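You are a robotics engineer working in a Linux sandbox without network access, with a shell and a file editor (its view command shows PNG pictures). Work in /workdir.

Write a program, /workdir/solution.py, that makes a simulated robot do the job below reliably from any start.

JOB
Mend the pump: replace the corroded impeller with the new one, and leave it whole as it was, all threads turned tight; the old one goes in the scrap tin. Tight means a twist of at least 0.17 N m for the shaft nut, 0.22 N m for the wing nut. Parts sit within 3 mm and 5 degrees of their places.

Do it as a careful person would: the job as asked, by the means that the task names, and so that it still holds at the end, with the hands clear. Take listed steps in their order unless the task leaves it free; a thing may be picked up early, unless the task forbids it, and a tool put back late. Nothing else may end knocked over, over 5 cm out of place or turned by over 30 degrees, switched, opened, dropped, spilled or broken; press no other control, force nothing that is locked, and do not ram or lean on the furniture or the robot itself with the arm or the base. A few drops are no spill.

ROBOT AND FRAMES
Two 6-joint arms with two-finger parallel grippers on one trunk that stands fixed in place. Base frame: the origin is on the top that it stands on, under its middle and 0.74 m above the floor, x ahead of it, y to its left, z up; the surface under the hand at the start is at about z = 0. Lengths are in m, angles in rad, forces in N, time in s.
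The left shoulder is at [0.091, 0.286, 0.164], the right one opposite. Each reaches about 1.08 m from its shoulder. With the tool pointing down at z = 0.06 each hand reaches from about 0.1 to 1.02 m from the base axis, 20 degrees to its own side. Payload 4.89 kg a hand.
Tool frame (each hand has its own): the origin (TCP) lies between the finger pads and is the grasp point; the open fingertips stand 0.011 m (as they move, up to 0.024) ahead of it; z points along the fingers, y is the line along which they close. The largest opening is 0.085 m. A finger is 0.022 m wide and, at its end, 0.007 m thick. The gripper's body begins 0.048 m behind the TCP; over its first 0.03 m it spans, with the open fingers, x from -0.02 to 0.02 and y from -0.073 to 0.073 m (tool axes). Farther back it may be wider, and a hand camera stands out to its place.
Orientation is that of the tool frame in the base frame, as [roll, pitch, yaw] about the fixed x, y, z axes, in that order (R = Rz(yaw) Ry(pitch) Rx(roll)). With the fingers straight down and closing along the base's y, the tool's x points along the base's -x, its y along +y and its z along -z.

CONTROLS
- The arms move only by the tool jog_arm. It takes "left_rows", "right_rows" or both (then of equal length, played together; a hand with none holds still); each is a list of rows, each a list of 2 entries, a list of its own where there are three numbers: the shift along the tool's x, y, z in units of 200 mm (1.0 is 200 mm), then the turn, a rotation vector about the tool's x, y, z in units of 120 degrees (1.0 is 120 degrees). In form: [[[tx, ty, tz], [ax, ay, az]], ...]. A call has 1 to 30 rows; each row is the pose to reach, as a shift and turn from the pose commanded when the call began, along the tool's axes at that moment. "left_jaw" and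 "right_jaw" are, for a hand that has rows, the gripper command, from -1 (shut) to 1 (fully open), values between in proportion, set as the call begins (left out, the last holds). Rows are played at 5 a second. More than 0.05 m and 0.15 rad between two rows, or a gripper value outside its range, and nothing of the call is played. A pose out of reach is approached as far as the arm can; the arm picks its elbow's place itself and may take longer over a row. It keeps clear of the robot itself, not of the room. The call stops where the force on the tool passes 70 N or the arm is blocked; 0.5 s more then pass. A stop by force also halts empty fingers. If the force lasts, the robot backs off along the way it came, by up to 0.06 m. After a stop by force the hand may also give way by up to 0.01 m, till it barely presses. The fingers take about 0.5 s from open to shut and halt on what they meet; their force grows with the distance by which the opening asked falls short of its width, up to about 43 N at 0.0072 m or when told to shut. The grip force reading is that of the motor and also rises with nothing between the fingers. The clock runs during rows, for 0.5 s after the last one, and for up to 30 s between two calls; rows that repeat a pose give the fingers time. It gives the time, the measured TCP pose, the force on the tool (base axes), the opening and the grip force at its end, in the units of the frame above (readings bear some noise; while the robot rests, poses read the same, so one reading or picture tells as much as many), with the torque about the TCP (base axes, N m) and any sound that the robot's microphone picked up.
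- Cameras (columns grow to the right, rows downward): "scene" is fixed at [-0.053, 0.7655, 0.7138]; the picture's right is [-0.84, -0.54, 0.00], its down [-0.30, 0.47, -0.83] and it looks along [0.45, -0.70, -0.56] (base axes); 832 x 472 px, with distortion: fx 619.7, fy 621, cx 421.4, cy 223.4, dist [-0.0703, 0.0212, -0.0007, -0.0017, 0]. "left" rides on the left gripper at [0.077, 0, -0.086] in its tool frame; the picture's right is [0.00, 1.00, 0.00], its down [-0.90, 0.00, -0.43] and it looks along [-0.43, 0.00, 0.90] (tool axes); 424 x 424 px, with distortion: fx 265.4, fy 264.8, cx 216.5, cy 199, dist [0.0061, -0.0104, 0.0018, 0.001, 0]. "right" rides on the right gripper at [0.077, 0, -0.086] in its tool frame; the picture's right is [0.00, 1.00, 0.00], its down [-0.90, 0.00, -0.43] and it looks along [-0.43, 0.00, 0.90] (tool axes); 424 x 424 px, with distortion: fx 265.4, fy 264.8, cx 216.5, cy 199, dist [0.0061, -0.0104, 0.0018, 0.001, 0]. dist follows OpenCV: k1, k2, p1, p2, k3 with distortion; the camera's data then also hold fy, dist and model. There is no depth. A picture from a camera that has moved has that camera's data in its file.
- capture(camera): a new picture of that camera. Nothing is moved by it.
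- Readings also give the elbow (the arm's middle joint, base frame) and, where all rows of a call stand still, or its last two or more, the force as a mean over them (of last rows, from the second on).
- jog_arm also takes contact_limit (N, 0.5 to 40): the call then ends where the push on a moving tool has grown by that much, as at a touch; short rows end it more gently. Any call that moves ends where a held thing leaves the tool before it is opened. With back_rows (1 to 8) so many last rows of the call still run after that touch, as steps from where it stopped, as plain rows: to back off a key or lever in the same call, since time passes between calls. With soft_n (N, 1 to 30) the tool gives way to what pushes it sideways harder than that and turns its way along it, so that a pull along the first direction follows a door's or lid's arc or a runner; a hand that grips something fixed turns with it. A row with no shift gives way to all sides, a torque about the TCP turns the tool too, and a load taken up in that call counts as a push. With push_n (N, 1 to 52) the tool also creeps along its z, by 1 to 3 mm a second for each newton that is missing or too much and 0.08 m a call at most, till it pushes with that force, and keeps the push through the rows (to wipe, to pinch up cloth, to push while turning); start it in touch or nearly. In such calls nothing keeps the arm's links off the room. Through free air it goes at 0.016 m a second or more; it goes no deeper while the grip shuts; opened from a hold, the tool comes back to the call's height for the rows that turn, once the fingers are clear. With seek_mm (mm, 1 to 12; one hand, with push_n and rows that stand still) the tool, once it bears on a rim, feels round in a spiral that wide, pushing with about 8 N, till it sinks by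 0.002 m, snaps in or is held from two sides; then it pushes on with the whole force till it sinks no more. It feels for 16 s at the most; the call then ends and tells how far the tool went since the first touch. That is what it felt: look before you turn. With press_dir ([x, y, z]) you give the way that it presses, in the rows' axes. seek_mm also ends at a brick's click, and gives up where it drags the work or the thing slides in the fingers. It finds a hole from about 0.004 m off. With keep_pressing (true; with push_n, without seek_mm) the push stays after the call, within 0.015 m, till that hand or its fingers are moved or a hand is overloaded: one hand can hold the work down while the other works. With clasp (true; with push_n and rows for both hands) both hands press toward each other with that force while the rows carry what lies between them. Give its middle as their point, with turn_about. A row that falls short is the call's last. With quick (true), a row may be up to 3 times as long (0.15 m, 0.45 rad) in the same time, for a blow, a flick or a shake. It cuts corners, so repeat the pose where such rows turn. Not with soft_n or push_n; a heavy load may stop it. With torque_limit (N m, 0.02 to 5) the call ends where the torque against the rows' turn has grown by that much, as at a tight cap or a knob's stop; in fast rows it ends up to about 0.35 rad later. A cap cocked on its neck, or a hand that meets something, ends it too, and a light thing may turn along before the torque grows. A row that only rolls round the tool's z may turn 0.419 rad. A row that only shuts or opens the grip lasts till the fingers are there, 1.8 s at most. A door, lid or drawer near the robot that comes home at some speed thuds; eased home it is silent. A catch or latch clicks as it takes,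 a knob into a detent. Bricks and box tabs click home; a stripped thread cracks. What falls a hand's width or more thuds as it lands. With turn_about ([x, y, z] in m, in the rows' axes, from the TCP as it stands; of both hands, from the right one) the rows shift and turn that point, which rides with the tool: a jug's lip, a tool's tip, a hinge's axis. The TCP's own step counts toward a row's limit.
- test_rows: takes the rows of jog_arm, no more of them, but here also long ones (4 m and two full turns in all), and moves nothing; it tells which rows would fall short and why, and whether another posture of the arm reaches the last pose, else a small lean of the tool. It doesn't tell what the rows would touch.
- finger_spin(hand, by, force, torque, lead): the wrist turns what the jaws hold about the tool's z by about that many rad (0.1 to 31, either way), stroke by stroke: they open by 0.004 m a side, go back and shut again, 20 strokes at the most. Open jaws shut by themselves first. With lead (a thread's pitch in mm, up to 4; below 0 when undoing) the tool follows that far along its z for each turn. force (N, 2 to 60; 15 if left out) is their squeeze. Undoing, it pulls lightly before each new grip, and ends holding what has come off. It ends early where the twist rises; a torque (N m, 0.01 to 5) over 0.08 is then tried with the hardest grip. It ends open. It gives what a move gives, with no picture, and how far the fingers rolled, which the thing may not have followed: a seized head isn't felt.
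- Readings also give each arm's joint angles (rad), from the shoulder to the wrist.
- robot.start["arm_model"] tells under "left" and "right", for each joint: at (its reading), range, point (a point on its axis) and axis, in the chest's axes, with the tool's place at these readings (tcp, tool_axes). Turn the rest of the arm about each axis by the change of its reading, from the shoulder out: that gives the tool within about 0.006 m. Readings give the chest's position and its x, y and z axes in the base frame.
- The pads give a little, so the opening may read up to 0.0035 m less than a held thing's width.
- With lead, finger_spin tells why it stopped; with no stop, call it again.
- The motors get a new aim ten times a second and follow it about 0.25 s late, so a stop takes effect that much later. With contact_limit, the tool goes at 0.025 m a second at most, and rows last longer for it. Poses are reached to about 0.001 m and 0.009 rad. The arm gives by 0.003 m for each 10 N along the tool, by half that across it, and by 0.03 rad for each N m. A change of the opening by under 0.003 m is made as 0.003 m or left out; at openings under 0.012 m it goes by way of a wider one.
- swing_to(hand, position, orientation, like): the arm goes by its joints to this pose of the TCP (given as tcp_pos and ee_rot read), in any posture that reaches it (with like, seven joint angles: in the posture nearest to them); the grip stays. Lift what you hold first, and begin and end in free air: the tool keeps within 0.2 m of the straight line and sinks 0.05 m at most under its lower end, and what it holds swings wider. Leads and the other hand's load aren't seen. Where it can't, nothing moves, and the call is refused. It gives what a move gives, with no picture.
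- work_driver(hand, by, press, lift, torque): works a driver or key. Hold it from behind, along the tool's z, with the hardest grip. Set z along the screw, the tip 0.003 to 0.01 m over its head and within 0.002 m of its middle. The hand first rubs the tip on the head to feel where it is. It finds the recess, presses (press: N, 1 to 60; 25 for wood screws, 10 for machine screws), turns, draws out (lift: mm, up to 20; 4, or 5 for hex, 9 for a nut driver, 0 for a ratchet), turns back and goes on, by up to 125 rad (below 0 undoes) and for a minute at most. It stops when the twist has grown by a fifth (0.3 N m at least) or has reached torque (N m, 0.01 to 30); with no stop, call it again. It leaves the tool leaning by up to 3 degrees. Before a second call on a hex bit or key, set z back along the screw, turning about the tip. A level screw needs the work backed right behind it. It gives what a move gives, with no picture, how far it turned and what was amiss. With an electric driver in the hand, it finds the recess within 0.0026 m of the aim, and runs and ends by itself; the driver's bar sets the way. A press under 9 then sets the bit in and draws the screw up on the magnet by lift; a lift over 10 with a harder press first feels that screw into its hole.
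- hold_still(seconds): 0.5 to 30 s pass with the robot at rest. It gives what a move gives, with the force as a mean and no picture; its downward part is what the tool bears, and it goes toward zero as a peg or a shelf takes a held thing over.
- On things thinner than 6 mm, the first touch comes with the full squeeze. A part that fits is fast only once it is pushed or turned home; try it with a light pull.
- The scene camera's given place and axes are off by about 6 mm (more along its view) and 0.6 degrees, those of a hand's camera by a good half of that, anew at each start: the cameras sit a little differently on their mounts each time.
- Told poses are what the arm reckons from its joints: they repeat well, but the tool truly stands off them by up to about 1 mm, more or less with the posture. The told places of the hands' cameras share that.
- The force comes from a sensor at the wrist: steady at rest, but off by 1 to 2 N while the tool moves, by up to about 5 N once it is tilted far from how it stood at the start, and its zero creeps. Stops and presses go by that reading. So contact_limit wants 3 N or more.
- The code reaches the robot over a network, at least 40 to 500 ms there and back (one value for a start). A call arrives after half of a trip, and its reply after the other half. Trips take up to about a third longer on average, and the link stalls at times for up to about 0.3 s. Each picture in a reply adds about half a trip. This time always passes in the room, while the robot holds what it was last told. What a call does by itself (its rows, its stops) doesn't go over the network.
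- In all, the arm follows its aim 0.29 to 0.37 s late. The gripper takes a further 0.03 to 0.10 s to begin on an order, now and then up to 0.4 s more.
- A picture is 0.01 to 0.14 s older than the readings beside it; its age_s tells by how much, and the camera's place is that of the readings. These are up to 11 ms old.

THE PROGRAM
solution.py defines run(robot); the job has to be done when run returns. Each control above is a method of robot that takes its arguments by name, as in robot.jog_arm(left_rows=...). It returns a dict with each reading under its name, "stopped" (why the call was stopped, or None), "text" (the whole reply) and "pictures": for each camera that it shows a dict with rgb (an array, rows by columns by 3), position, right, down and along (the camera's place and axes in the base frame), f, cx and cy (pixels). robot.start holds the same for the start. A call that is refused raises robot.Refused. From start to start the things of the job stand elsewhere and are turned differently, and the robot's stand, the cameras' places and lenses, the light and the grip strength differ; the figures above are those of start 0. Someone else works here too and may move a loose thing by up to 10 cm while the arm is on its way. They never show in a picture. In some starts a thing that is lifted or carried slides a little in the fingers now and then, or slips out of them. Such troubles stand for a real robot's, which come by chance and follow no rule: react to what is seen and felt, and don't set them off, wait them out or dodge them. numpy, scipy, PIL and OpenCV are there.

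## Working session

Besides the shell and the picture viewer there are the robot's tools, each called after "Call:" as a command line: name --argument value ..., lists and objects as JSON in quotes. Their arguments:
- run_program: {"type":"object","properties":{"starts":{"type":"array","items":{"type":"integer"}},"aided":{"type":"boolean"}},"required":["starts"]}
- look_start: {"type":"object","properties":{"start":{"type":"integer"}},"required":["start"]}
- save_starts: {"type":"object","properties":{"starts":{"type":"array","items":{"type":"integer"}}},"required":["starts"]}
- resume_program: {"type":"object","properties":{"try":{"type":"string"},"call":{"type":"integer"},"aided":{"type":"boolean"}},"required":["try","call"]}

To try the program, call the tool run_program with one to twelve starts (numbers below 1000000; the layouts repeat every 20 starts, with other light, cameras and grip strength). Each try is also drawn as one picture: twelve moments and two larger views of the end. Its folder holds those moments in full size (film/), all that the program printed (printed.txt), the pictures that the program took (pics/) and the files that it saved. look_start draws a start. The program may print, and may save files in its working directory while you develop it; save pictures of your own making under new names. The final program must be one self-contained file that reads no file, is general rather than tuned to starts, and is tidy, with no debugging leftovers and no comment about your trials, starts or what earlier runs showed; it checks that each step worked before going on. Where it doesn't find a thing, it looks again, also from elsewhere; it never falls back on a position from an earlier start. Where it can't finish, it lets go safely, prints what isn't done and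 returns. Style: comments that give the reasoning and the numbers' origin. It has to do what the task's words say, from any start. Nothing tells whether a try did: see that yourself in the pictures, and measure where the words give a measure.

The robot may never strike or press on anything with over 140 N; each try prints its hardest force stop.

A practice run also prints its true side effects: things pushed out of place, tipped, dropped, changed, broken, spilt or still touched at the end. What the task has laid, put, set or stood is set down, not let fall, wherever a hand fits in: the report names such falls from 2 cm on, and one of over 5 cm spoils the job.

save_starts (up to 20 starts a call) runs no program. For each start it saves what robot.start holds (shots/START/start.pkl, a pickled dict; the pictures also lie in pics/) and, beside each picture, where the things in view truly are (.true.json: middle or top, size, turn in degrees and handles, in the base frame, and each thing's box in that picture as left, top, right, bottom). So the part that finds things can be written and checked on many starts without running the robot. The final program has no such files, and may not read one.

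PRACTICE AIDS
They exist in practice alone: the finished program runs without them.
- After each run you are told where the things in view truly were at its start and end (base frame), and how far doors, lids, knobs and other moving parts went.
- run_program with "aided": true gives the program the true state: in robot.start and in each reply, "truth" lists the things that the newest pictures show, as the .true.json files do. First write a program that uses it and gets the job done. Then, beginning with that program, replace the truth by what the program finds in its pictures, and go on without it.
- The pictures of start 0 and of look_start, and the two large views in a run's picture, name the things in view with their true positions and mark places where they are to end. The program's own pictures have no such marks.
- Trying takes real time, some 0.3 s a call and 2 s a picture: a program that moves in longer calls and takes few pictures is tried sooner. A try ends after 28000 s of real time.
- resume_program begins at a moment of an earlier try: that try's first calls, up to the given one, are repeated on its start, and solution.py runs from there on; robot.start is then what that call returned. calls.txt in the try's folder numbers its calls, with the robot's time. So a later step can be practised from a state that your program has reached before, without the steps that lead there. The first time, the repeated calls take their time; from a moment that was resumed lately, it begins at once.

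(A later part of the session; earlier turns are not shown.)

```bash
cd /workdir && cat src/b_vision.py src/d_bench.py src/e_arm.py
```

```text
# ------------------------------------------------------------------------------------ vision

GRAIN = 3.0  # grey levels a pixel: smaller colour steps are noise or the bench's mottle


def edge_field(image):
    """Colour steps as complex numbers: the angle is twice the step's direction and the size
    nears 1 for any step well above the grain, so that light and exposure do not matter."""
    step = (cv2.Sobel(image, -1, 1, 0) + 1j * cv2.Sobel(image, -1, 0, 1)) / 8
    return (step ** 2).sum(-1) / ((np.abs(step) ** 2).sum(-1) + GRAIN ** 2)


class View:
    """A hand camera's picture, with the tool's pose at that moment."""

    def __init__(self, picture, arm, mount, pump):
        self.rgb, self.pump = np.asarray(picture["rgb"]), pump
        self.image = cv2.GaussianBlur(self.rgb.astype(np.float32), (0, 0), 0.7)
        self.field = edge_field(self.image)
        self.tcp, self.tool, self.opening = arm.tcp, arm.axes, arm.opening
        self.told_place, self.told_axes = arm.tcp + arm.axes @ arm.eye, arm.axes @ arm.eye_axes
        self.told_focal = np.array([picture["f"], picture["fy"]], float)
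        self.middle = np.array([picture["cx"], picture["cy"]], float)
        self.distortion = picture["dist"]
        self.correct(mount)

    def correct(self, mount):
        """Applies the error of the camera's mount: shift (3), turn (3) and zoom."""
        self.place = self.told_place + self.told_axes @ mount[:3]
        self.axes = self.told_axes @ rot(mount[3:6])
        self.focal = self.told_focal * (1 + mount[6])

    def project(self, points):
        local = (points - self.place) @ self.axes
        flat = np.clip(local[..., :2] / np.maximum(local[..., 2:], 1e-3), -1.5, 1.5)
        x, y = flat[..., 0], flat[..., 1]
        k1, k2, p1, p2, k3 = self.distortion
        r2 = x * x + y * y
        gain = 1 + r2 * (k1 + r2 * (k2 + r2 * k3))
        bent = [x * gain + 2 * p1 * x * y + p2 * (r2 + 2 * x * x),
                y * gain + 2 * p2 * x * y + p1 * (r2 + 2 * y * y)]
        return np.stack(bent, -1) * self.focal + self.middle

    def sees(self, points, pixels):
        """Whether points are in the picture and not behind a finger, the gripper's body or the
        floor of the pump's housing."""
        eye = (self.place - self.tcp) @ self.tool
        ray = (points - self.place) @ self.tool
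        seen = ((pixels > 4) & (pixels < np.array(self.rgb.shape[1::-1]) - 5)).all(-1)
        for x in (0.0115, 0.0, -0.0115):  # the fingers' near edge, middle and far edge
            share = (x - eye[0]) / np.minimum(ray[..., 0], -1e-6)
            beside = np.abs(eye[1] + share * ray[..., 1]) - self.opening / 2
            behind = fingertip(self.opening) - eye[2] - share * ray[..., 2]
            finger = (behind > -0.001) & (beside > -0.001) & (beside < 0.009 + behind)
            seen &= ~((share < 1) & (finger | (behind > 0.06)))
        if self.pump is not None:
            share = (self.place[2] - 0.125) / np.maximum(self.place[2] - points[..., 2:], 1e-6)
            crossing = self.place + share * (points - self.place)
            seen &= (points[..., 2] > 0.125) | (apart(crossing, self.pump) > 0.065)
        return seen

    def shows_brass(self, points):
        """Whether there is yellow within 6 pixels of points. By this measure, in any light, brass
        has 0.2 to 0.4, and the bench, the tin and the pump have under 0.1."""
        red, green, blue = np.moveaxis(self.image + 10, -1, 0)
        yellow = (green - blue) / (green + blue) - np.abs(red - green) / (red + green)
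        near = cv2.dilate(yellow, np.ones((13, 13), np.uint8))
        return map_coordinates(near, np.moveaxis(self.project(points), -1, 0)[::-1], order=0) > 0.14

    def visible(self, edges, axes, place):
        """The samples of a thing's edges that show: their indices, pixels and normals."""
        points = edges[:, :3] @ axes.T + place
        towards = (self.place - points) @ axes
        first, second = ((edges[:, k:k + 3] * towards).sum(1) > 0 for k in (6, 9))
        pixels = self.project(points)
        along = unit(self.project(points + 1e-4 * edges[:, 3:6] @ axes.T) - pixels + 1e-9)
        shows = np.where(edges[:, 12] > 0, first ^ second, first | second)
        shows &= self.sees(points, pixels)
        return np.flatnonzero(shows), pixels[shows], along[shows] @ [[0, 1], [-1, 0]]

    def nearest_steps(self, pixels, normals, reach):
        """Along each normal: the distance to the best colour step in reach, and its size."""
        offsets = np.arange(-reach - 1, reach + 1.01, 0.5)
        along = normals @ [[0, 1], [-1, 0]]
        spots = (pixels[:, None, None] + offsets[:, None, None] * normals[:, None, None]
                 + np.array([-1, 0, 1])[:, None] * along[:, None, None])
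        profile = np.stack([map_coordinates(self.image[..., k], [spots[..., 1], spots[..., 0]],
                                            order=1, mode="nearest").mean(2) for k in range(3)], -1)
        size = np.linalg.norm(profile[:, 2:] - profile[:, :-2], axis=-1)
        left, mid, right, offsets = size[:, :-2], size[:, 1:-1], size[:, 2:], offsets[2:-2]
        peaks = mid * ((mid >= left) & (mid >= right))
        pick = np.argmax(np.sqrt(peaks) * np.exp(-0.5 * (offsets / reach) ** 2), 1)
        left, mid, right, peak = (a[np.arange(len(pick)), pick] for a in (left, mid, right, peaks))
        between = np.clip((left - right) / np.minimum(left - 2 * mid + right, -1e-6), -1, 1)
        return offsets[pick] + 0.25 * between, peak


def agreement(views, edges, axes, place):
    """How well the pictures show these edges at this pose: about 0 by chance, 1 at best."""
    votes = []
    for view in views:
        _, pixels, normals = view.visible(edges, axes, place)
        field = map_coordinates(view.field, pixels.T[::-1], order=1)
        votes.extend((field * (normals @ [1, -1j]) ** 2).real)
    return np.sum(votes) / max(len(votes), 0.3 * len(edges))


def search(views, edges, centre, half, yaws=(0.0,), coarse=1.0, taken=lambda places: False):
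    """The best place and yaw, within half of centre and not taken, of a thing with these roughly
    level edges. The pictures are redrawn as seen from above at each edge's height."""
    cell = coarse * (views[0].place[2] - centre[2]) / views[0].focal[0]
    span, pad = int(half / cell) + 1, int(apart(edges, (0, 0)).max() / cell) + 2
    steps = np.arange(-span - pad, span + pad + 1) * cell
    grid = centre + np.stack([*np.meshgrid(steps, steps), np.zeros((len(steps),) * 2)], -1)
    fields, levels = {}, edges[:, 2] // 0.003
    for level in set(levels):
        z, total, count = edges[levels == level, 2].mean(), 0, 0
        for view in views:
            pixels = view.project(grid + z * UP)
            seen = view.sees(grid + z * UP, pixels)
            plan = cv2.remap(view.image, pixels.astype(np.float32), None, cv2.INTER_LINEAR)
            total, count = total + seen * edge_field(plan), count + seen
        fields[level] = (total / np.maximum(count, min(len(views), 2))).astype(np.complex64)
    places, size = grid[pad:-pad, pad:-pad], 2 * span + 1
    barred, top = taken(places), (-np.inf, centre, 0.0)
    for yaw in yaws:
        score = -float(len(edges)) * barred
        for edge, level in zip(spun(edges, [yaw]), levels):
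            col, row = np.round(edge[:2] / cell).astype(int) + pad
            patch = fields[level][row:row + size, col:col + size]
            score = score - (patch * complex(edge[3], -edge[4]) ** 2).real
        row, col = np.unravel_index(score.argmax(), score.shape)
        if score[row, col] > top[0]:
            top = (score[row, col], places[row, col], yaw)
    return top[1:]


def fit(views, edges, pose, guess, spread, reaches=(3, 2, 1.5, 1.5)):
    """Refines the parameters of pose(x, view) -> (axes, place) till the edges lie on colour
    steps. spread is how far each may be from guess; reaches are search widths in pixels."""
    guess, spread = np.array(guess, float), np.array(spread, float)
    x = guess.copy()
    for reach in reaches:
        slopes, gaps, trust = [np.zeros((0, len(x)))], [], []
        for view in views:
            shown, pixels, normals = view.visible(edges, *pose(x, view))
            if len(shown) == 0:
                continue
            gap, size = view.nearest_steps(pixels, normals, reach)
            columns = []
            for nudge in np.diag(0.01 * spread):
                axes, place = pose(x + nudge, view)
                moved = view.project(edges[shown, :3] @ axes.T + place)
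                columns.append(((moved - pixels) * normals).sum(1) / 0.01)
            slopes.append(np.transpose(columns))
            gaps.extend(gap)
            trust.extend(size ** 2 / (size ** 2 + 4 * GRAIN ** 2))
        slopes, gaps, change = np.vstack(slopes), np.array(gaps), np.zeros(len(x))
        for _ in range(6):  # least squares for 0.5 px of noise, strays weighted down
            weight = np.array(trust) / (1 + ((gaps - slopes @ change) / (0.3 * reach)) ** 2) ** 2
            weighted = slopes.T * weight / 0.5 ** 2
            change = np.linalg.solve(weighted @ slopes + np.eye(len(x)),
                                     weighted @ gaps - (x - guess) / spread)
        x = x + change * spread
    return x


class Match(NamedTuple):
    score: float
    kind: Kind
    place: np.ndarray
    yaw: float
    tilt: np.ndarray

    @property
    def certainty(self):
        return self.score / self.kind.telling


def best(matches):
    return max(matches, key=lambda found: found.certainty)


def match(views, kind, place, yaw, tilt=(0.0, 0.0), rise=0.0, slant=0.0):
    """Refines a thing's pose; its height and tilt too if they may be off by rise and slant. A free
    tilt always fits a little better, which is taken off the score."""
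    def pose(x, _=None):
        return rot([*x[4:], 0.0]) @ rot_z(x[3]), x[:3]

    spread = np.maximum([0.002, 0.002, rise, 0.04, slant, slant], 1e-7)
    x = fit(views, kind.outline, pose, [*place, yaw, *tilt], spread, (4, 3, 2) if rise else (3, 2))
    if len(kind.marks):
        x[3] = max(yaw + np.arange(-0.5, 0.5, 0.02) * kind.period,
                   key=lambda turn: agreement(views, kind.marks, *pose([*x[:3], turn, *x[4:]])))
    x = fit(views, kind.edges, pose, x, spread, (2, 1.5, 1.5))
    return Match(agreement(views, kind.edges, *pose(x)) - 0.3 * slant, kind, x[:3],
                 x[3] if kind.period else yaw, x[4:])


# ------------------------------------------------------------------------- room on the bench

def bench_pixels(view):
    """Where a picture shows bare bench: wide, smooth stretches of its brown. The leaflet's paper
    can turn brownish in warm light, but is paler and cut up by print."""
    soft = cv2.GaussianBlur(view.image, (0, 0), 1.0) + 10
    red, green, blue = np.moveaxis(soft, -1, 0)
    warmth = 1 - blue / red
    brown = (warmth > 0.1) & (red > green) & (green > blue) & (red > 65)
    if brown.any():
        brown &= warmth > 0.6 * np.median(warmth[brown])
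    slope = np.hypot(cv2.Sobel(soft, -1, 1, 0), cv2.Sobel(soft, -1, 0, 1)) / (8 * soft)
    plain = (brown & (slope.mean(-1) < 0.035)).astype(np.uint8)
    plain = cv2.morphologyEx(plain, cv2.MORPH_OPEN, np.ones((5, 5), np.uint8))
    _, labels, stats, _ = cv2.connectedComponentsWithStats(plain, connectivity=4)
    return (labels > 0) & (stats[labels, cv2.CC_STAT_AREA] > 3000)


class Bench:
    """How high things stand on the bench. Space through which a picture shows bare bench is
    empty; what is never seen through counts as solid."""

    CELL, LAYER, LAYERS = 0.01, 0.02, 15  # only the wall behind it is taller than these 0.3 m
    CORNER = np.array([-0.2, -0.55, 0.0])

    def __init__(self, views, pump, loose):
        """loose lists things that may be moved, and are therefore left out of the map."""
        cells = np.moveaxis(np.mgrid[:105, :130, :self.LAYERS], 0, -1)
        points = self.CORNER + cells * [self.CELL, self.CELL, self.LAYER]
        empty = np.zeros(cells.shape[:3], bool)
        for view in views:
            pixels = view.project(points)
            seen = view.sees(points, pixels)
            col, row = np.round(pixels[seen]).astype(int).T
            empty[seen] |= bench_pixels(view)[row, col]
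        standing = ~np.maximum.accumulate(empty, -1)
        # Only the pump is seen from enough sides to make out what overhangs, as its spout does.
        # Its body ends under 0.17 m; the parts on it are no fixtures.
        solid = np.where(apart(points, pump) < 0.125, ~empty & (points[..., 2] < 0.17), standing)
        solid = np.maximum.accumulate(solid[..., ::-1], -1)[..., ::-1]
        for thing in loose:
            solid &= ((apart(points, thing.place) > thing.kind.radius + self.CELL)
                      | (apart(points, pump) < 0.095))
        self.spots = points[:, :, 0].reshape(-1, 3)
        self.wall = points[empty[..., 0].sum(1) >= 10, 0, 0, 0].max()  # x where bare bench ends
        self.free = np.stack([distance_transform_edt(~solid[..., k]) * self.CELL
                              for k in range(self.LAYERS)], -1) - self.CELL / 2

    def gap(self, columns, posts):
        """The least level distance from upright cylinders (x, y, foot, radius; the last axis but
        one lists those of one body) to the map and to posts (x, y, top, radius)."""
        foot = columns[..., 2] - 0.012  # to pass over a thing, leave a finger's breadth
        layer = np.maximum(foot // self.LAYER, 0)
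        cell = np.moveaxis((columns[..., :2] - self.CORNER[:2]) / self.CELL, -1, 0)
        gap = map_coordinates(self.free, [*cell, layer], order=1, mode="nearest")
        gap = np.where(layer < self.LAYERS, gap, self.wall - columns[..., 0])
        for post in posts:
            gap = np.where(foot < post[2], np.minimum(gap, apart(columns, post) - post[3]), gap)
        return (gap - columns[..., 3]).min(-1)

    def clearance(self, places, posts):
        """The gap round each of the places."""
        return self.gap((places @ np.eye(3, 4))[..., None, :], posts)


# ------------------------------------------------------------------------------------ motion

class Arm:
    """Drives one arm to poses given in the base frame. A pose of the hand is a place, a yaw and
    a lean about the line along which the fingers close."""

    def __init__(self, robot, side):
        self.robot, self.side = robot, side
        self.hand = 1 if side == "left" else -1  # the arms are mirror images
        self.base = at_height(robot.start["arm_model"][side]["point"][0], 0.0)
        self.read(robot.start)
        self.take_measured_pose()
        # The camera is kept in the tool frame, so that eye and hand share one reckoning.
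        camera = robot.start["pictures"][side]
        self.eye = (camera["position"] - self.tcp) @ self.axes
        self.eye_axes = self.axes.T @ np.transpose([camera[k] for k in ("right", "down", "along")])

    def read(self, reply):
        self.tcp, angles, self.force, torque, self.joints = (
            np.array(reply[f"{self.side}_{name}"], float)
            for name in ("tcp_pos", "ee_rot", "ft_force", "wrist_torque", "joint angles"))
        self.axes = Rotation.from_euler("xyz", angles).as_matrix()
        self.twist, self.opening = torque[2], reply[f"{self.side}_gripper_width"]

    def take_measured_pose(self):
        """Rows count from the commanded pose (origin), which a stop sets to the measured one. The
        wrist's joint tells which full turn the yaw is in."""
        self.aim, self.origin, self.origin_axes, self.settled = self.tcp, self.tcp, self.axes, 0
        rough = self.hand * (self.joints[6] - self.joints[0])
        self.yaw = rough + wrap(yaw_of(self.axes) - rough)
        lean = np.arcsin(self.axes[:, 2] @ heading(self.yaw))
        self.lean = lean if abs(lean) > 0.03 else 0.0

    def settle(self):
        """After a stop under load, the origin is known to a millimetre or two only. Readings in
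        free air show where it is; their running mean averages out the joints' sticking."""
        self.settled += 1
        self.origin = self.origin + (self.tcp - self.origin) / self.settled
        turn = Rotation.from_matrix(self.axes @ self.origin_axes.T).as_rotvec()
        self.origin_axes = rot(turn / self.settled) @ self.origin_axes

    def polar(self, place):
        offset = place - self.base
        return np.arctan2(offset[..., 1], offset[..., 0]), apart(place, self.base)

    def skew(self, radius):
        """The angle from the wrist's bearing to the plane of the arm, which is 0.133 m beside it."""
        return self.hand * np.arcsin(0.133 / np.maximum(radius, 0.134))

    def plane(self, place):
        """The direction of the arm with its wrist over this place, which is also the yaw in the
        middle of the wrist's range."""
        bearing, radius = self.polar(place)
        return bearing + self.skew(radius)

    def path(self, place, yaw, lean, step=0.04, turn=0.14, within=None):
        """Poses from the last one on. The wrist swings round the arm's base, so that it never
        passes close to it, nor is the arm turned further than at either end; it may be drawn in
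        to within a radius meanwhile. The default step and turn are just what a row may do."""
        stops = [np.array([*self.polar(wrist_of(*pose)), pose[0][2], *pose[1:]])
                 for pose in ((self.aim, self.yaw, self.lean), (place, yaw, lean))]
        if within:
            stops[1:1] = [np.r_[bearing + self.skew(radius) - self.skew(min(radius, within)),
                                min(radius, within), rest] for bearing, radius, *rest in stops]
        points = []
        for start, end in zip(stops, stops[1:]):
            change = end - start
            length = np.linalg.norm(change[:3] * [max(start[1], end[1]), 1, 1])
            length += WRIST * np.hypot(change[3] * max(abs(lean), abs(self.lean)), change[4])
            count = int(max(length / step, np.hypot(*change[3:]) / turn)) + 1
            points.extend(np.linspace(start, end, count + 1)[1:])
        return [(self.base + radius * heading(bearing) + WRIST * np.sin(lean) * heading(yaw)
                 + z * UP, yaw, lean) for bearing, radius, z, yaw, lean in points]

    def rows(self, poses):
        rows, turn = [], np.zeros(3)
        for place, yaw, lean in poses:
            short = Rotation.from_matrix(self.origin_axes.T @ hand_axes(yaw, lean)).as_rotvec()
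            long = short - 2 * PI * unit(short + 1e-12)  # the same turn, past half a circle
            turn = min(short, long, key=lambda vector: np.linalg.norm(vector - turn))
            shift = (place - self.origin) @ self.origin_axes
            rows.append([(shift / 0.2).tolist(), (turn / np.radians(120)).tolist()])
        return {f"{self.side}_rows": rows}

    def play(self, poses, opening=None, **options):
        """Goes through the poses, five a second; returns why it stopped short, or None."""
        if opening is not None:
            options[f"{self.side}_jaw"] = min(2 * opening / FULLY_OPEN - 1, 1.0)
        for first in range(0, len(poses), 30):
            batch = poses[first:first + 30]
            reply = self.robot.jog_arm(**self.rows(batch), **options)
            self.read(reply)
            if reply["stopped"] or "out of reach" in reply["text"]:
                self.take_measured_pose()
                return reply["stopped"] or "a pose is out of reach"
            self.aim, self.yaw, self.lean = batch[-1]
            self.origin, self.origin_axes = self.aim, hand_axes(self.yaw, self.lean)
        return None

    def move(self, place=None, yaw=None, lean=None, step=0.04, turn=0.14, within=None, wait=0,
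             **options):
        """Moves the hand, after wait rows for the fingers; what is left out stays as it is.
        Returns whether a contact or torque limit ended the move."""
        now = (self.aim, self.yaw, self.lean)
        goal = [old if new is None else new for old, new in zip(now, (place, yaw, lean))]
        poses = self.path(*goal, step, turn, within)
        stop = self.play([now] * wait + poses + poses[-1:], **options)
        if stop and "asked" not in stop:  # only the limits that were asked for are no mishap
            raise Setback(stop)
        return bool(stop)

    def glide(self, *pose, **options):
        """A move that ends in free air."""
        if self.move(*pose, **options):
            raise Setback("the hand met something on its way")
        self.settle()

    def rise(self, height, **options):
        self.glide(self.aim + height * UP, **options)

    def grip(self, opening):
        self.move(wait=1, opening=opening)

    def stroke(self, place, yaw, opening, turn=0.43, **options):
        """Sets the fingers, then rolls the hand; by default as fast as the wrist may."""
        return self.move(place, yaw, turn=turn, wait=2, opening=opening, quick=True, **options)
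```

```bash
cd /workdir && sed -n 1,400p src/f_job.py
```

```text
# --------------------------------------------------------------------------------------- job

# Camera stations (x, y, yaw) that show the bench in reach from several sides, high over it all.
SURVEY = [(0.38, 0.12, 0.0), (0.38, 0.12, PI / 2), (0.36, -0.2, PI / 2), (0.36, -0.2, 0.0),
          (0.38, 0.0, -PI / 2), (0.36, -0.15, -PI), (0.22, 0.08, -PI), (0.22, 0.08, -PI / 2),
          (0.22, 0.08, PI / 2)]
SURVEY_HEIGHT = 0.46
SURVEY_MIDDLE, SURVEY_HALF = np.array([0.3, 0.1, 0.0]), 0.5

# The hand as upright cylinders (x, y, z of the foot in the tool frame, radius): linkage, knuckles,
# body and camera.
HAND = [(0, 0.04, -0.02, 0.022), (0, -0.04, -0.02, 0.022), (0, 0.05, -0.048, 0.025),
        (0, -0.05, -0.048, 0.025), (0, 0, -0.048, 0.042), (0.077, 0, -0.06, 0.035)]
# The wrist's motors likewise: back square to the hand, to the arm's left, down, radius.
WRIST_JOINTS = np.array([(0, 0, 0.06, 0.05), (0.1, 0, 0.06, 0.055), (0.15, 0, 0.045, 0.045),
                         (0.1, 0.13, 0.06, 0.06)])
# The wrist's distance from the arm's base. Any nearer, the arm can't fold down to the bench.
REACH = (0.26, 0.82)
EASY_REACH = (0.29, 0.72)  # leaves some to spare, and lets the hand rise to the survey's height
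ROLL = 2.95        # the wrist rolls 3.05 either way
LEANS = (0.0, 0.2, -0.2, 0.4, -0.4, 0.6, -0.6)
LEAN_LIMITS = (-0.9, 0.6)  # any further, and the wrist or the camera meets the bench
OVER_ALL = 0.39    # the height at which the hand clears all but the wall
HOVER = 0.05       # over the grip: the part shows between the fingers, which clear all parts
SEEN = 0.35        # the agreement from which a thing counts as seen,
STILL_THERE = 0.2  # and that which will do just where it is expected
PULL = 0.003       # aiming this much too high pulls on a nut with up to 10 N
TRIES = 10

# Tries to get a part over its studs or shaft, which leave it about 1 mm of play:
# (mm along the tool's x, mm along its y, turns in units of the part's own play).
NUDGES = [(0, 0, 0), (0.9, 0, 0), (-0.9, 0, 0), (0, 0, 1), (0, 0, -1), (0, 0.8, 0), (0, -0.8, 0),
          (0, 0, 2), (0, 0, -2), (1.2, 1, 0), (-1.2, -1, 0), (1.2, -1, 0), (-1.2, 1, 0),
          (2, 0, 0), (-2, 0, 0), (0, 0, 3), (0, 0, -3)]


class Job:
    def __init__(self, robot):
        self.robot, self.arm = robot, Arm(robot, "left")
        self.mount = np.zeros(7)
        self.pump = self.pump_yaw = self.tin = self.bench = self.swing = None
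        self.things = []
        self.fixtures = []  # posts (x, y, top, radius) that the map of the bench lacks
        self.blocked = []   # poses in which the hand failed to take a thing
        self.held = self.hold = None  # the thing in the fingers, and its pose in the tool frame
        self.to_do = ["finding the things"]

    # ---- looking

    def look(self):
        picture = self.robot.capture(camera="left")["pictures"]["left"]
        return View(picture, self.arm, self.mount, self.pump)

    def look_from(self, place, yaw):
        self.arm.glide(place, yaw, 0.0, step=0.07, turn=0.3, quick=True,
                       opening=None if self.held else FULLY_OPEN)
        return self.look()

    def survey(self, turn=0.0):
        self.arm.glide(at_height(self.arm.aim, SURVEY_HEIGHT))
        return [self.look_from(np.array([x, y, SURVEY_HEIGHT]), yaw + turn) for x, y, yaw in SURVEY]

    def measure_pump(self, survey):
        """Finds the pump, and learns from it how the camera sits on the hand: an error of the
        mount shifts the pump to opposite sides in pictures from opposite yaws."""
        rough, _ = search(survey, COVER.outline, SURVEY_MIDDLE + COVER.seat * UP, SURVEY_HALF,
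                          coarse=2.5)
        if agreement(survey, COVER.outline, np.eye(3), rough) < 0.05:
            raise Setback("the pump is nowhere to be seen")
        self.arm.glide(at_height(rough, SURVEY_HEIGHT), step=0.07, quick=True)
        close = [self.look_from(at_height(rough, 0.25), self.arm.plane(rough) + turn)
                 for turn in (2.35, 0.8, -0.8, -2.35)]
        apparent = [search([view], COVER.outline, rough, 0.02)[0][:2] for view in close]
        system = np.vstack([np.c_[np.eye(2), -view.tool[:2, :2]] for view in close])
        start = np.linalg.lstsq(system, np.concatenate(apparent), rcond=None)[0]
        shift = close[0].told_axes.T @ close[0].tool[:, :2] @ start[2:]

        def pose(x, view):
            view.correct(x[3:])
            return rot_z(x[2]), at_height(x, COVER.seat)

        views = survey + close
        spread = [0.002, 0.002, 0.05] + [0.003] * 3 + [0.006] * 3 + [0.004]
        x = fit(views, COVER.outline, pose, [*start[:2], 0, *shift, 0, 0, 0, 0], spread,
                (5, 4, 3, 2))
        for view in views:
            pose(x, view)
        x[2] = max(np.arange(-PI / 3, PI / 3, 0.015),
                   key=lambda yaw: agreement(close, STUDS, rot_z(yaw), at_height(x, COVER.seat)))
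        edges = np.vstack([COVER.outline, STUDS])
        x = fit(views, edges, pose, x, spread)
        for view in views:
            axes, place = pose(x, view)
        if agreement(close, edges, axes, place) < SEEN:
            raise Setback("the pump is not where it seemed to be")
        self.pump, self.pump_yaw, self.mount = at_height(place, 0.0), x[2], x[3:]
        return close

    def look_round(self, place):
        """Pictures of a place from three sides, taken from the nearest spot in reach where the
        hand is clear of the wall and of all else that is tall."""
        spots = self.bench.spots
        gap = self.bench.clearance(spots + 0.3 * UP, self.fixtures)
        spots = spots[self.in_reach(spots) & (gap > 0.11)]
        over = spots[apart(spots, place).argmin()]
        yaws = self.arm.plane(over) + np.linspace(1.6, -1.6, 17)
        z = self.clear_height([(over, yaw, 0.0) for yaw in yaws], FULLY_OPEN,
                              0.3 if apart(place, self.pump) < 0.12 else 0.2)
        self.travel(at_height(over, z), yaws[0])
        return [self.look_from(at_height(over, z), yaw) for yaw in yaws[::8]]

    def others(self, thing):
        """The posts of the other parts, whose hubs and rims can look just like this thing's."""
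        return [post for other in self.things if other not in (thing, self.held, self.tin)
                for post in other.posts]

    def ruled_out(self, thing, views, places):
        """Where a thing can't be: in the motor, in the housing's wall or ears, or in another part,
        unless it is on its own seat. A wing nut, whose few edges are matched by much else, is only
        where two pictures show brass."""
        radius, z = apart(places, self.pump), places[..., 2]
        taken = np.where(z < 0.1, radius < 0.055, (radius > 0.045) & (z < 0.15))
        taken |= inside(places, self.others(thing)) & ~thing.over_seat(places)
        if thing.kind is WING_NUT:
            taken |= sum(view.shows_brass(places + 0.008 * UP) for view in views) < 2
        return taken

    def guess(self, thing, views, centre, half):
        """Where within half of centre the thing's outline shows best."""
        yaws = np.arange(0, TIN.period, 0.06) if thing.kind is TIN else (thing.yaw,)
        return search(views, thing.kind.outline, centre, half, yaws,
                      taken=lambda places: half > 0.02 and self.ruled_out(thing, views, places))

    def vetted(self, thing, views, matches):
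        """The best of the matches; one may have crept to where the thing can't be."""
        wrong = self.ruled_out(thing, views, np.array([found.place for found in matches]))
        return best(found._replace(score=0.0) if void else found
                    for found, void in zip(matches, wrong))

    def see(self, thing, views, half=0.012, least=STILL_THERE):
        """Looks for the thing at its height, within half of where it was, and notes where it is.
        That place is tried too, since the outline alone may take a foot's rim for a top's."""
        guesses = (self.guess(thing, views, thing.place, half), (thing.place, thing.yaw))
        found = best(match(views, thing.kind, *guess, thing.tilt) for guess in guesses)
        moved = apart(found.place, thing.place) > 0.004
        if found.score < (min(SEEN, thing.kind.telling) if moved else least):
            return False
        thing.place, thing.yaw = at_height(found.place, thing.place[2]), found.yaw
        return True

    def match_standing(self, thing, views, regions):
        """The best match for an upright thing in any of the regions (centre, half). All but the
        nuts, which are too small to tell, are also tried aslant."""
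        slants = (0.0,) if thing.kind in (TIN, *THREADS) else (0.0, 0.2)
        guesses = [self.guess(thing, views, *region) for region in regions]
        return self.vetted(thing, views, [match(views, thing.kind, *guess, rise=0.004, slant=slant)
                                          for guess in guesses for slant in slants])

    def match_on_pump(self, thing, views):
        """The best match on the pump, back on the seat or anywhere else. Much there is round and of
        a nut's size, and nothing hides a nut there, so it has to show better than on the bench."""
        regions = [(at_height(self.pump, z), 0.09) for z in np.arange(IMPELLER.seat, 0.2, 0.007)]
        regions += [(thing.seat + lift * UP, 0.004) for lift in np.arange(0, thing.kind.entry, 0.005)]
        found = self.match_standing(thing, views, regions)
        return found._replace(score=0.8 * found.score) if thing.kind in THREADS else found

    def match_fallen(self, nut, kind, views, centre, half):
        """The best match for a nut that lies on bare bench. Of two directions that look alike, the
        one nearer to the last known is taken."""
        yaws = nut.yaw + np.arange(-kind.period / 2, kind.period / 2 + 0.1, 0.2)
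        guess = search(views, kind.outline, at_height(centre, 0.0), half, yaws,
                       taken=lambda places: self.ruled_out(nut, views, places)
                       | (self.bench.clearance(places, self.others(nut)) < 0.005))
        return self.vetted(nut, views, [match(views, kind, *guess, rise=0.002)])

    def locate(self, thing, views, centre, half):
        """A match for each way in which the thing may lie within half of centre, the likeliest
        first. It may rest on another thing; the levels are as far apart as a match can bridge."""
        levels = np.arange(0.0, 0.001 if thing.kind is TIN else 0.035, 0.008)
        matches = [self.match_standing(thing, views, [(at_height(centre, z), half) for z in levels])]
        matches += [self.match_fallen(thing, kind, views, centre, half)
                    for kind in FALLEN if kind.standing is thing.kind]
        if thing.kind is not TIN and apart(centre, self.pump) < half + 0.09:
            matches.append(self.match_on_pump(thing, views))
        return sorted(matches, key=lambda found: -found.certainty)

    def leads(self, thing):
        yield from self.locate(thing, self.look_round(thing.place), thing.place, 0.16)
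        self.travel(SURVEY_MIDDLE + SURVEY_HEIGHT * UP, 0.0)
        yield from self.locate(thing, self.survey(), SURVEY_MIDDLE, SURVEY_HALF)

    def find(self, thing):
        """Looks for a thing that is not where it was: round that place, then all over. Each lead
        is followed up from near by, till one is certain."""
        thing.kind, thing.place = thing.kind.standing or thing.kind, at_height(thing.place, 0.0)
        matches = []
        for lead in self.leads(thing):
            if lead.score > 0 and all(apart(lead.place, found.place) > 0.01 for found in matches):
                matches.append(self.locate(thing, self.look_round(lead.place), lead.place, 0.04)[0])
                if matches[-1].certainty >= 1:
                    break
        least = 0.5 if thing.kind is WING_NUT else 0.75  # its brass vouches for a wing nut
        if all(found.certainty < least for found in matches):
            raise GiveUp(f"the {thing.name} is nowhere to be seen lying so that it can be taken")
        _, thing.kind, thing.place, thing.yaw, thing.tilt = best(matches)
        floor = thing.kind.seat if thing.fitted else 0.0
        if thing.place[2] < floor + 0.002:  # heights are seen to about a millimetre
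            thing.place = at_height(thing.place, floor)

    def take_stock(self):
        """Finds the pump, the tin and the new impeller, and maps the bench."""
        survey, trouble = [], None
        for turn in (0.0, 0.3, 0.6):
            survey += self.survey(turn)
            self.things = []
            try:
                close = self.measure_pump(survey)
                for name, kind in (("scrap tin", TIN), ("new impeller", IMPELLER)):
                    thing = Thing(name, kind, SURVEY_MIDDLE)
                    if not self.see(thing, survey, SURVEY_HALF):
                        raise Setback(f"the {name} is nowhere to be seen")
                    self.things.append(thing)
                self.bench = Bench(survey + close, self.pump, self.things)
                return self.things
            except Setback as setback:
                trouble = setback
        raise GiveUp(trouble)

    # ---- keeping clear

    def posts(self, spare=None):
        """The fixtures, the things and the places kept for them, as (x, y, top, radius)."""
        things = [thing for thing in self.things if thing not in (spare, self.held)]
        return (self.fixtures + [post for thing in things for post in thing.posts]
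                + [(*thing.berth[:2], thing.kind.height, thing.kind.radius)
                   for thing in things if thing.berth is not None])

    def in_reach(self, wrists, limits=EASY_REACH):
        """Whether the arm can hold its wrist over these places."""
        reach = apart(wrists, self.arm.base)
        return ((reach > limits[0]) & (reach < limits[1]) & (self.arm.plane(wrists) < self.swing)
                & (wrists[..., 0] < self.bench.wall - 0.05))

    def room(self, poses, spare=None):
        """The gap round the hand, its load and the wrist at each (place, yaw, lean, opening)."""
        load = [(*self.hold[1], self.held.kind.radius)] if self.held else []
        bodies = []
        for place, yaw, lean, opening in poses:
            fingers = [(x, side * (opening / 2 + 0.005), fingertip(opening), 0.008)
                       for x in (0.005, -0.005) for side in (1, -1)]
            shape, axes = np.array(HAND + fingers + load), hand_axes(yaw, lean)
            wrist = wrist_of(place, yaw, lean)
            left = heading(self.arm.plane(wrist) + PI / 2)
            back = unit(np.cross(left, axes[:, 2]))
            joints = wrist + WRIST_JOINTS[:, :3] @ [back, left, -UP]
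            bodies.append(np.r_[np.c_[place + shape[:, :3] @ axes.T, shape[:, 3]],
                                np.c_[joints, WRIST_JOINTS[:, 3]]])
        return self.bench.gap(np.array(bodies), self.posts(spare))

    def have_room(self, poses, opening, z):
        return self.room([(at_height(place, z), yaw, lean, opening)
                          for place, yaw, lean in poses]).min() >= 0.01

    def clear_height(self, poses, opening, z):
        """The least height from z up at which all the poses have room."""
        while z < OVER_ALL and not self.have_room(poses, opening, z):
            z += 0.02
        return z

    def travel(self, place, yaw, lean=0.0, opening=None):
        """Up, across at the lowest height that has room all the way, and down; by feel where the
        room is not sure. The hand draws back from the wall if it needs the room to turn."""
        arm, widest = self.arm, max(opening or 0, self.arm.opening)
        pace = {} if self.held else {"turn": 0.3, "quick": True}
        for within in (None, 0.45, 0.3):
            way = arm.path(place, yaw, lean, step=0.015, within=within)
            if self.have_room(way, widest, OVER_ALL):
                break
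        else:
            pace = {"contact_limit": 8}
        low = self.clear_height(way[-1:], widest, place[2])
        z = self.clear_height(way, widest, max(arm.aim[2], low))
        if z > arm.aim[2] + 0.001:
            arm.glide(at_height(arm.aim, z))
        arm.glide(at_height(place, z), yaw, lean, opening=opening, within=within, **pace)
        if z > low + 0.001:
            arm.glide(at_height(place, low))
        if low > place[2] + 0.001:
            arm.glide(place, step=0.005, contact_limit=8)

    def was_blocked(self, place, yaw, lean):
        return any(apart(place, other) < 0.008 and abs(wrap(yaw - other_yaw, PI)) < 0.4
                   and apart(lean * heading(yaw), other_lean * heading(other_yaw)) < 0.15
                   for other, other_yaw, other_lean in self.blocked)

    def roomiest(self, poses, spare=None):
        """Of the poses in reach, the one with the most room; where several have room for sure,
        one that leans, opens and turns little. Returns the pose and its room."""
        arm, reachable = self.arm, []
        for pose in poses:
            wrist = wrist_of(*pose[:3])
            if (self.in_reach(wrist, REACH) and abs(pose[1] - arm.plane(wrist)) < ROLL
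                    and not self.was_blocked(*pose[:3])):
                reachable.append(pose)
        if not reachable:
            return None, -np.inf
        room = self.room(reachable, spare)
        yaws, leans, openings = np.transpose([pose[1:] for pose in reachable])
        bother = 0.3 * np.abs(leans) + 4 * openings + 0.002 * np.abs(yaws - arm.yaw)
        score = np.where(room > 0, 1 + np.minimum(room, 0.04) - bother, room - bother / 20)
        return reachable[score.argmax()], room[score.argmax()]

    def ways_to_leave(self, place):
        """The poses in which the hand stands the held thing upright at this place."""
        axes, offset = self.hold
        lean, opening = -np.arcsin(axes[0, 2]), self.arm.opening + SLACK
        return [(place - hand_axes(yaw, lean) @ offset, yaw, lean, opening)
                for yaw in self.arm.yaw + np.arange(-24, 25) * PI / 12]

    def pose_to_leave(self, place, spare=None):
        pose, _ = self.roomiest(self.ways_to_leave(place), spare)
        if pose is None:
            raise Setback(f"the place for the {self.held.name} is out of reach")
        return pose[:3]

    def widest_swing(self, studs):
        """How far left the arm may turn before its shoulder, a cap of 0.065 m radius that stands
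        0.15 m to the right of the arm's plane, comes within 0.015 m of the pump."""
        planes = np.arange(-1.0, 0.9, 0.01)
        caps = self.arm.base + 0.15 * np.array([heading(plane - PI / 2) for plane in planes])
        gaps = [apart(caps, stud) - WING_NUT.radius for stud in studs]
        gap = np.min(gaps + [apart(caps, self.pump) - 0.062], 0) - 0.065
        return min(planes[gap < 0.015], default=planes[-1])

    def free_spot(self, thing):
        """A place for the thing on bare bench, near the pump but with room round it, where the
        hand can set it down and, upright, take it again. The map errs on the safe side, so on a
        crowded bench the barest margin will do."""
        arm, kind, spots = self.arm, thing.kind, self.bench.spots
        reach = apart(spots, arm.base)
        gap = self.bench.clearance(spots, self.posts(thing)) - kind.radius
        usable = self.in_reach(spots) & (spots[:, 0] > 0)
        cramped = spots[:, 0] < arm.base[0] + 0.12  # between the arms' bases
        # Room to spare, also up to the limits of reach, lets it be taken even if someone moves it.
        # The nuts need it most: the larger parts keep the hand's room free by their own size.
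        spare = np.min([gap, reach - REACH[0], (self.swing - arm.plane(spots)) * reach + 0.04], 0)
        wanted = 0.1 if kind in THREADS else 0.03
        cost = apart(spots, self.pump) - 8 * np.minimum(spare, wanted) + 0.3 * cramped
        for margin in (0.012, 0.006, 0.0):
            fitting = usable & (gap > margin + 0.003)
            for spot in spots[fitting][np.argsort(cost[fitting])]:
                poses = [(spot + kind.grip * UP, yaw, 0.0, kind.opening)
                         for yaw in np.arange(-PI, PI, PI / 6)]
                ways = [poses, self.ways_to_leave(spot)] if self.held else [poses]
                if all(self.roomiest(way, thing)[1] > margin for way in ways):
                    return spot
        raise GiveUp(f"there is no room for the {thing.name}")

    # ---- taking and leaving

    @staticmethod
    def grip_place(thing, yaw=0.0, lean=0.0):
        """Where the TCP grips a thing. One corner of a slanting fingertip dips, so the thing is
        taken nearer to that corner, which is kept as high as a square fingertip would be."""
        tip, up, axes = fingertip(thing.kind.width), thing.axes[:, 2], hand_axes(yaw, lean)
        slant = -up @ axes[:, 0]
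        aside = 0.01 * slant
        dip = (0.011 - abs(aside)) * abs(slant)
        return thing.place + (thing.kind.grip - tip + dip) * up - axes @ [aside, 0, tip]

    def grips(self, thing):
        """The poses in which the hand can take a loose thing. The fingers close square to its
        axis and follow most of its tilt, and the wrist has the range to turn it back as it sat.
        A fallen nut is best taken from the side of its top, leaning all the way; but any nut is
        gripped askew if there is no other room."""
        kind, up = thing.kind, thing.axes[:, 2]
        slant = max(0.62 - np.hypot(*thing.tilt), 0.2)
        poses = [(self.grip_place(thing, yaw, lean), yaw, lean, thing.width(yaw) + SLACK)
                 for yaw in thing.yaw + np.arange(-48, 48) * PI / 12
                 if abs(up @ heading(yaw + PI / 2)) < 0.1
                 and abs(self.mating_turn(thing, yaw)) < ROLL - 0.3
                 for lean in LEANS if -up @ hand_axes(yaw, lean)[:, 2] > np.cos(slant)]
        step = PI if kind.tipped and kind.period else PI / 2 if kind is WING_NUT else PI / 12
        square = [pose for pose in poses if abs(wrap(pose[1] - thing.yaw, step)) < 0.01]
        steep = [[(place, yaw, lean, opening) for place, yaw, lean, opening in square
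                  if side * lean > 0.5 and side * kind.period * np.cos(yaw - thing.yaw) >= 0]
                 for side in (1, -1) if kind.tipped]  # with the camera low, it can be turned most
        return next((some for some in (*steep, square) if self.roomiest(some, thing)[1] > 0), poses)

    def grasp(self, thing, yaw, lean=0.0):
        """From over the thing, feels its way down, shuts the fingers and sees that they have it.
        The opening alone has to tell if the hand leans, whose view is too flat, or if they turn a
        fallen nut as they close."""
        arm, place = self.arm, self.grip_place(thing, yaw, lean)
        arm.glide(at_height(place, arm.aim[2]), yaw, lean)
        arm.glide(place, step=0.005, contact_limit=6)
        arm.grip(0.0)
        least = 0.012 if thing.kind.tipped else thing.kind.width - 0.004
        fits = least < arm.opening < thing.width(yaw) + 0.004
        if not fits or not (self.see(thing, [self.look()], 0.005) or lean or thing.kind.tipped):
```

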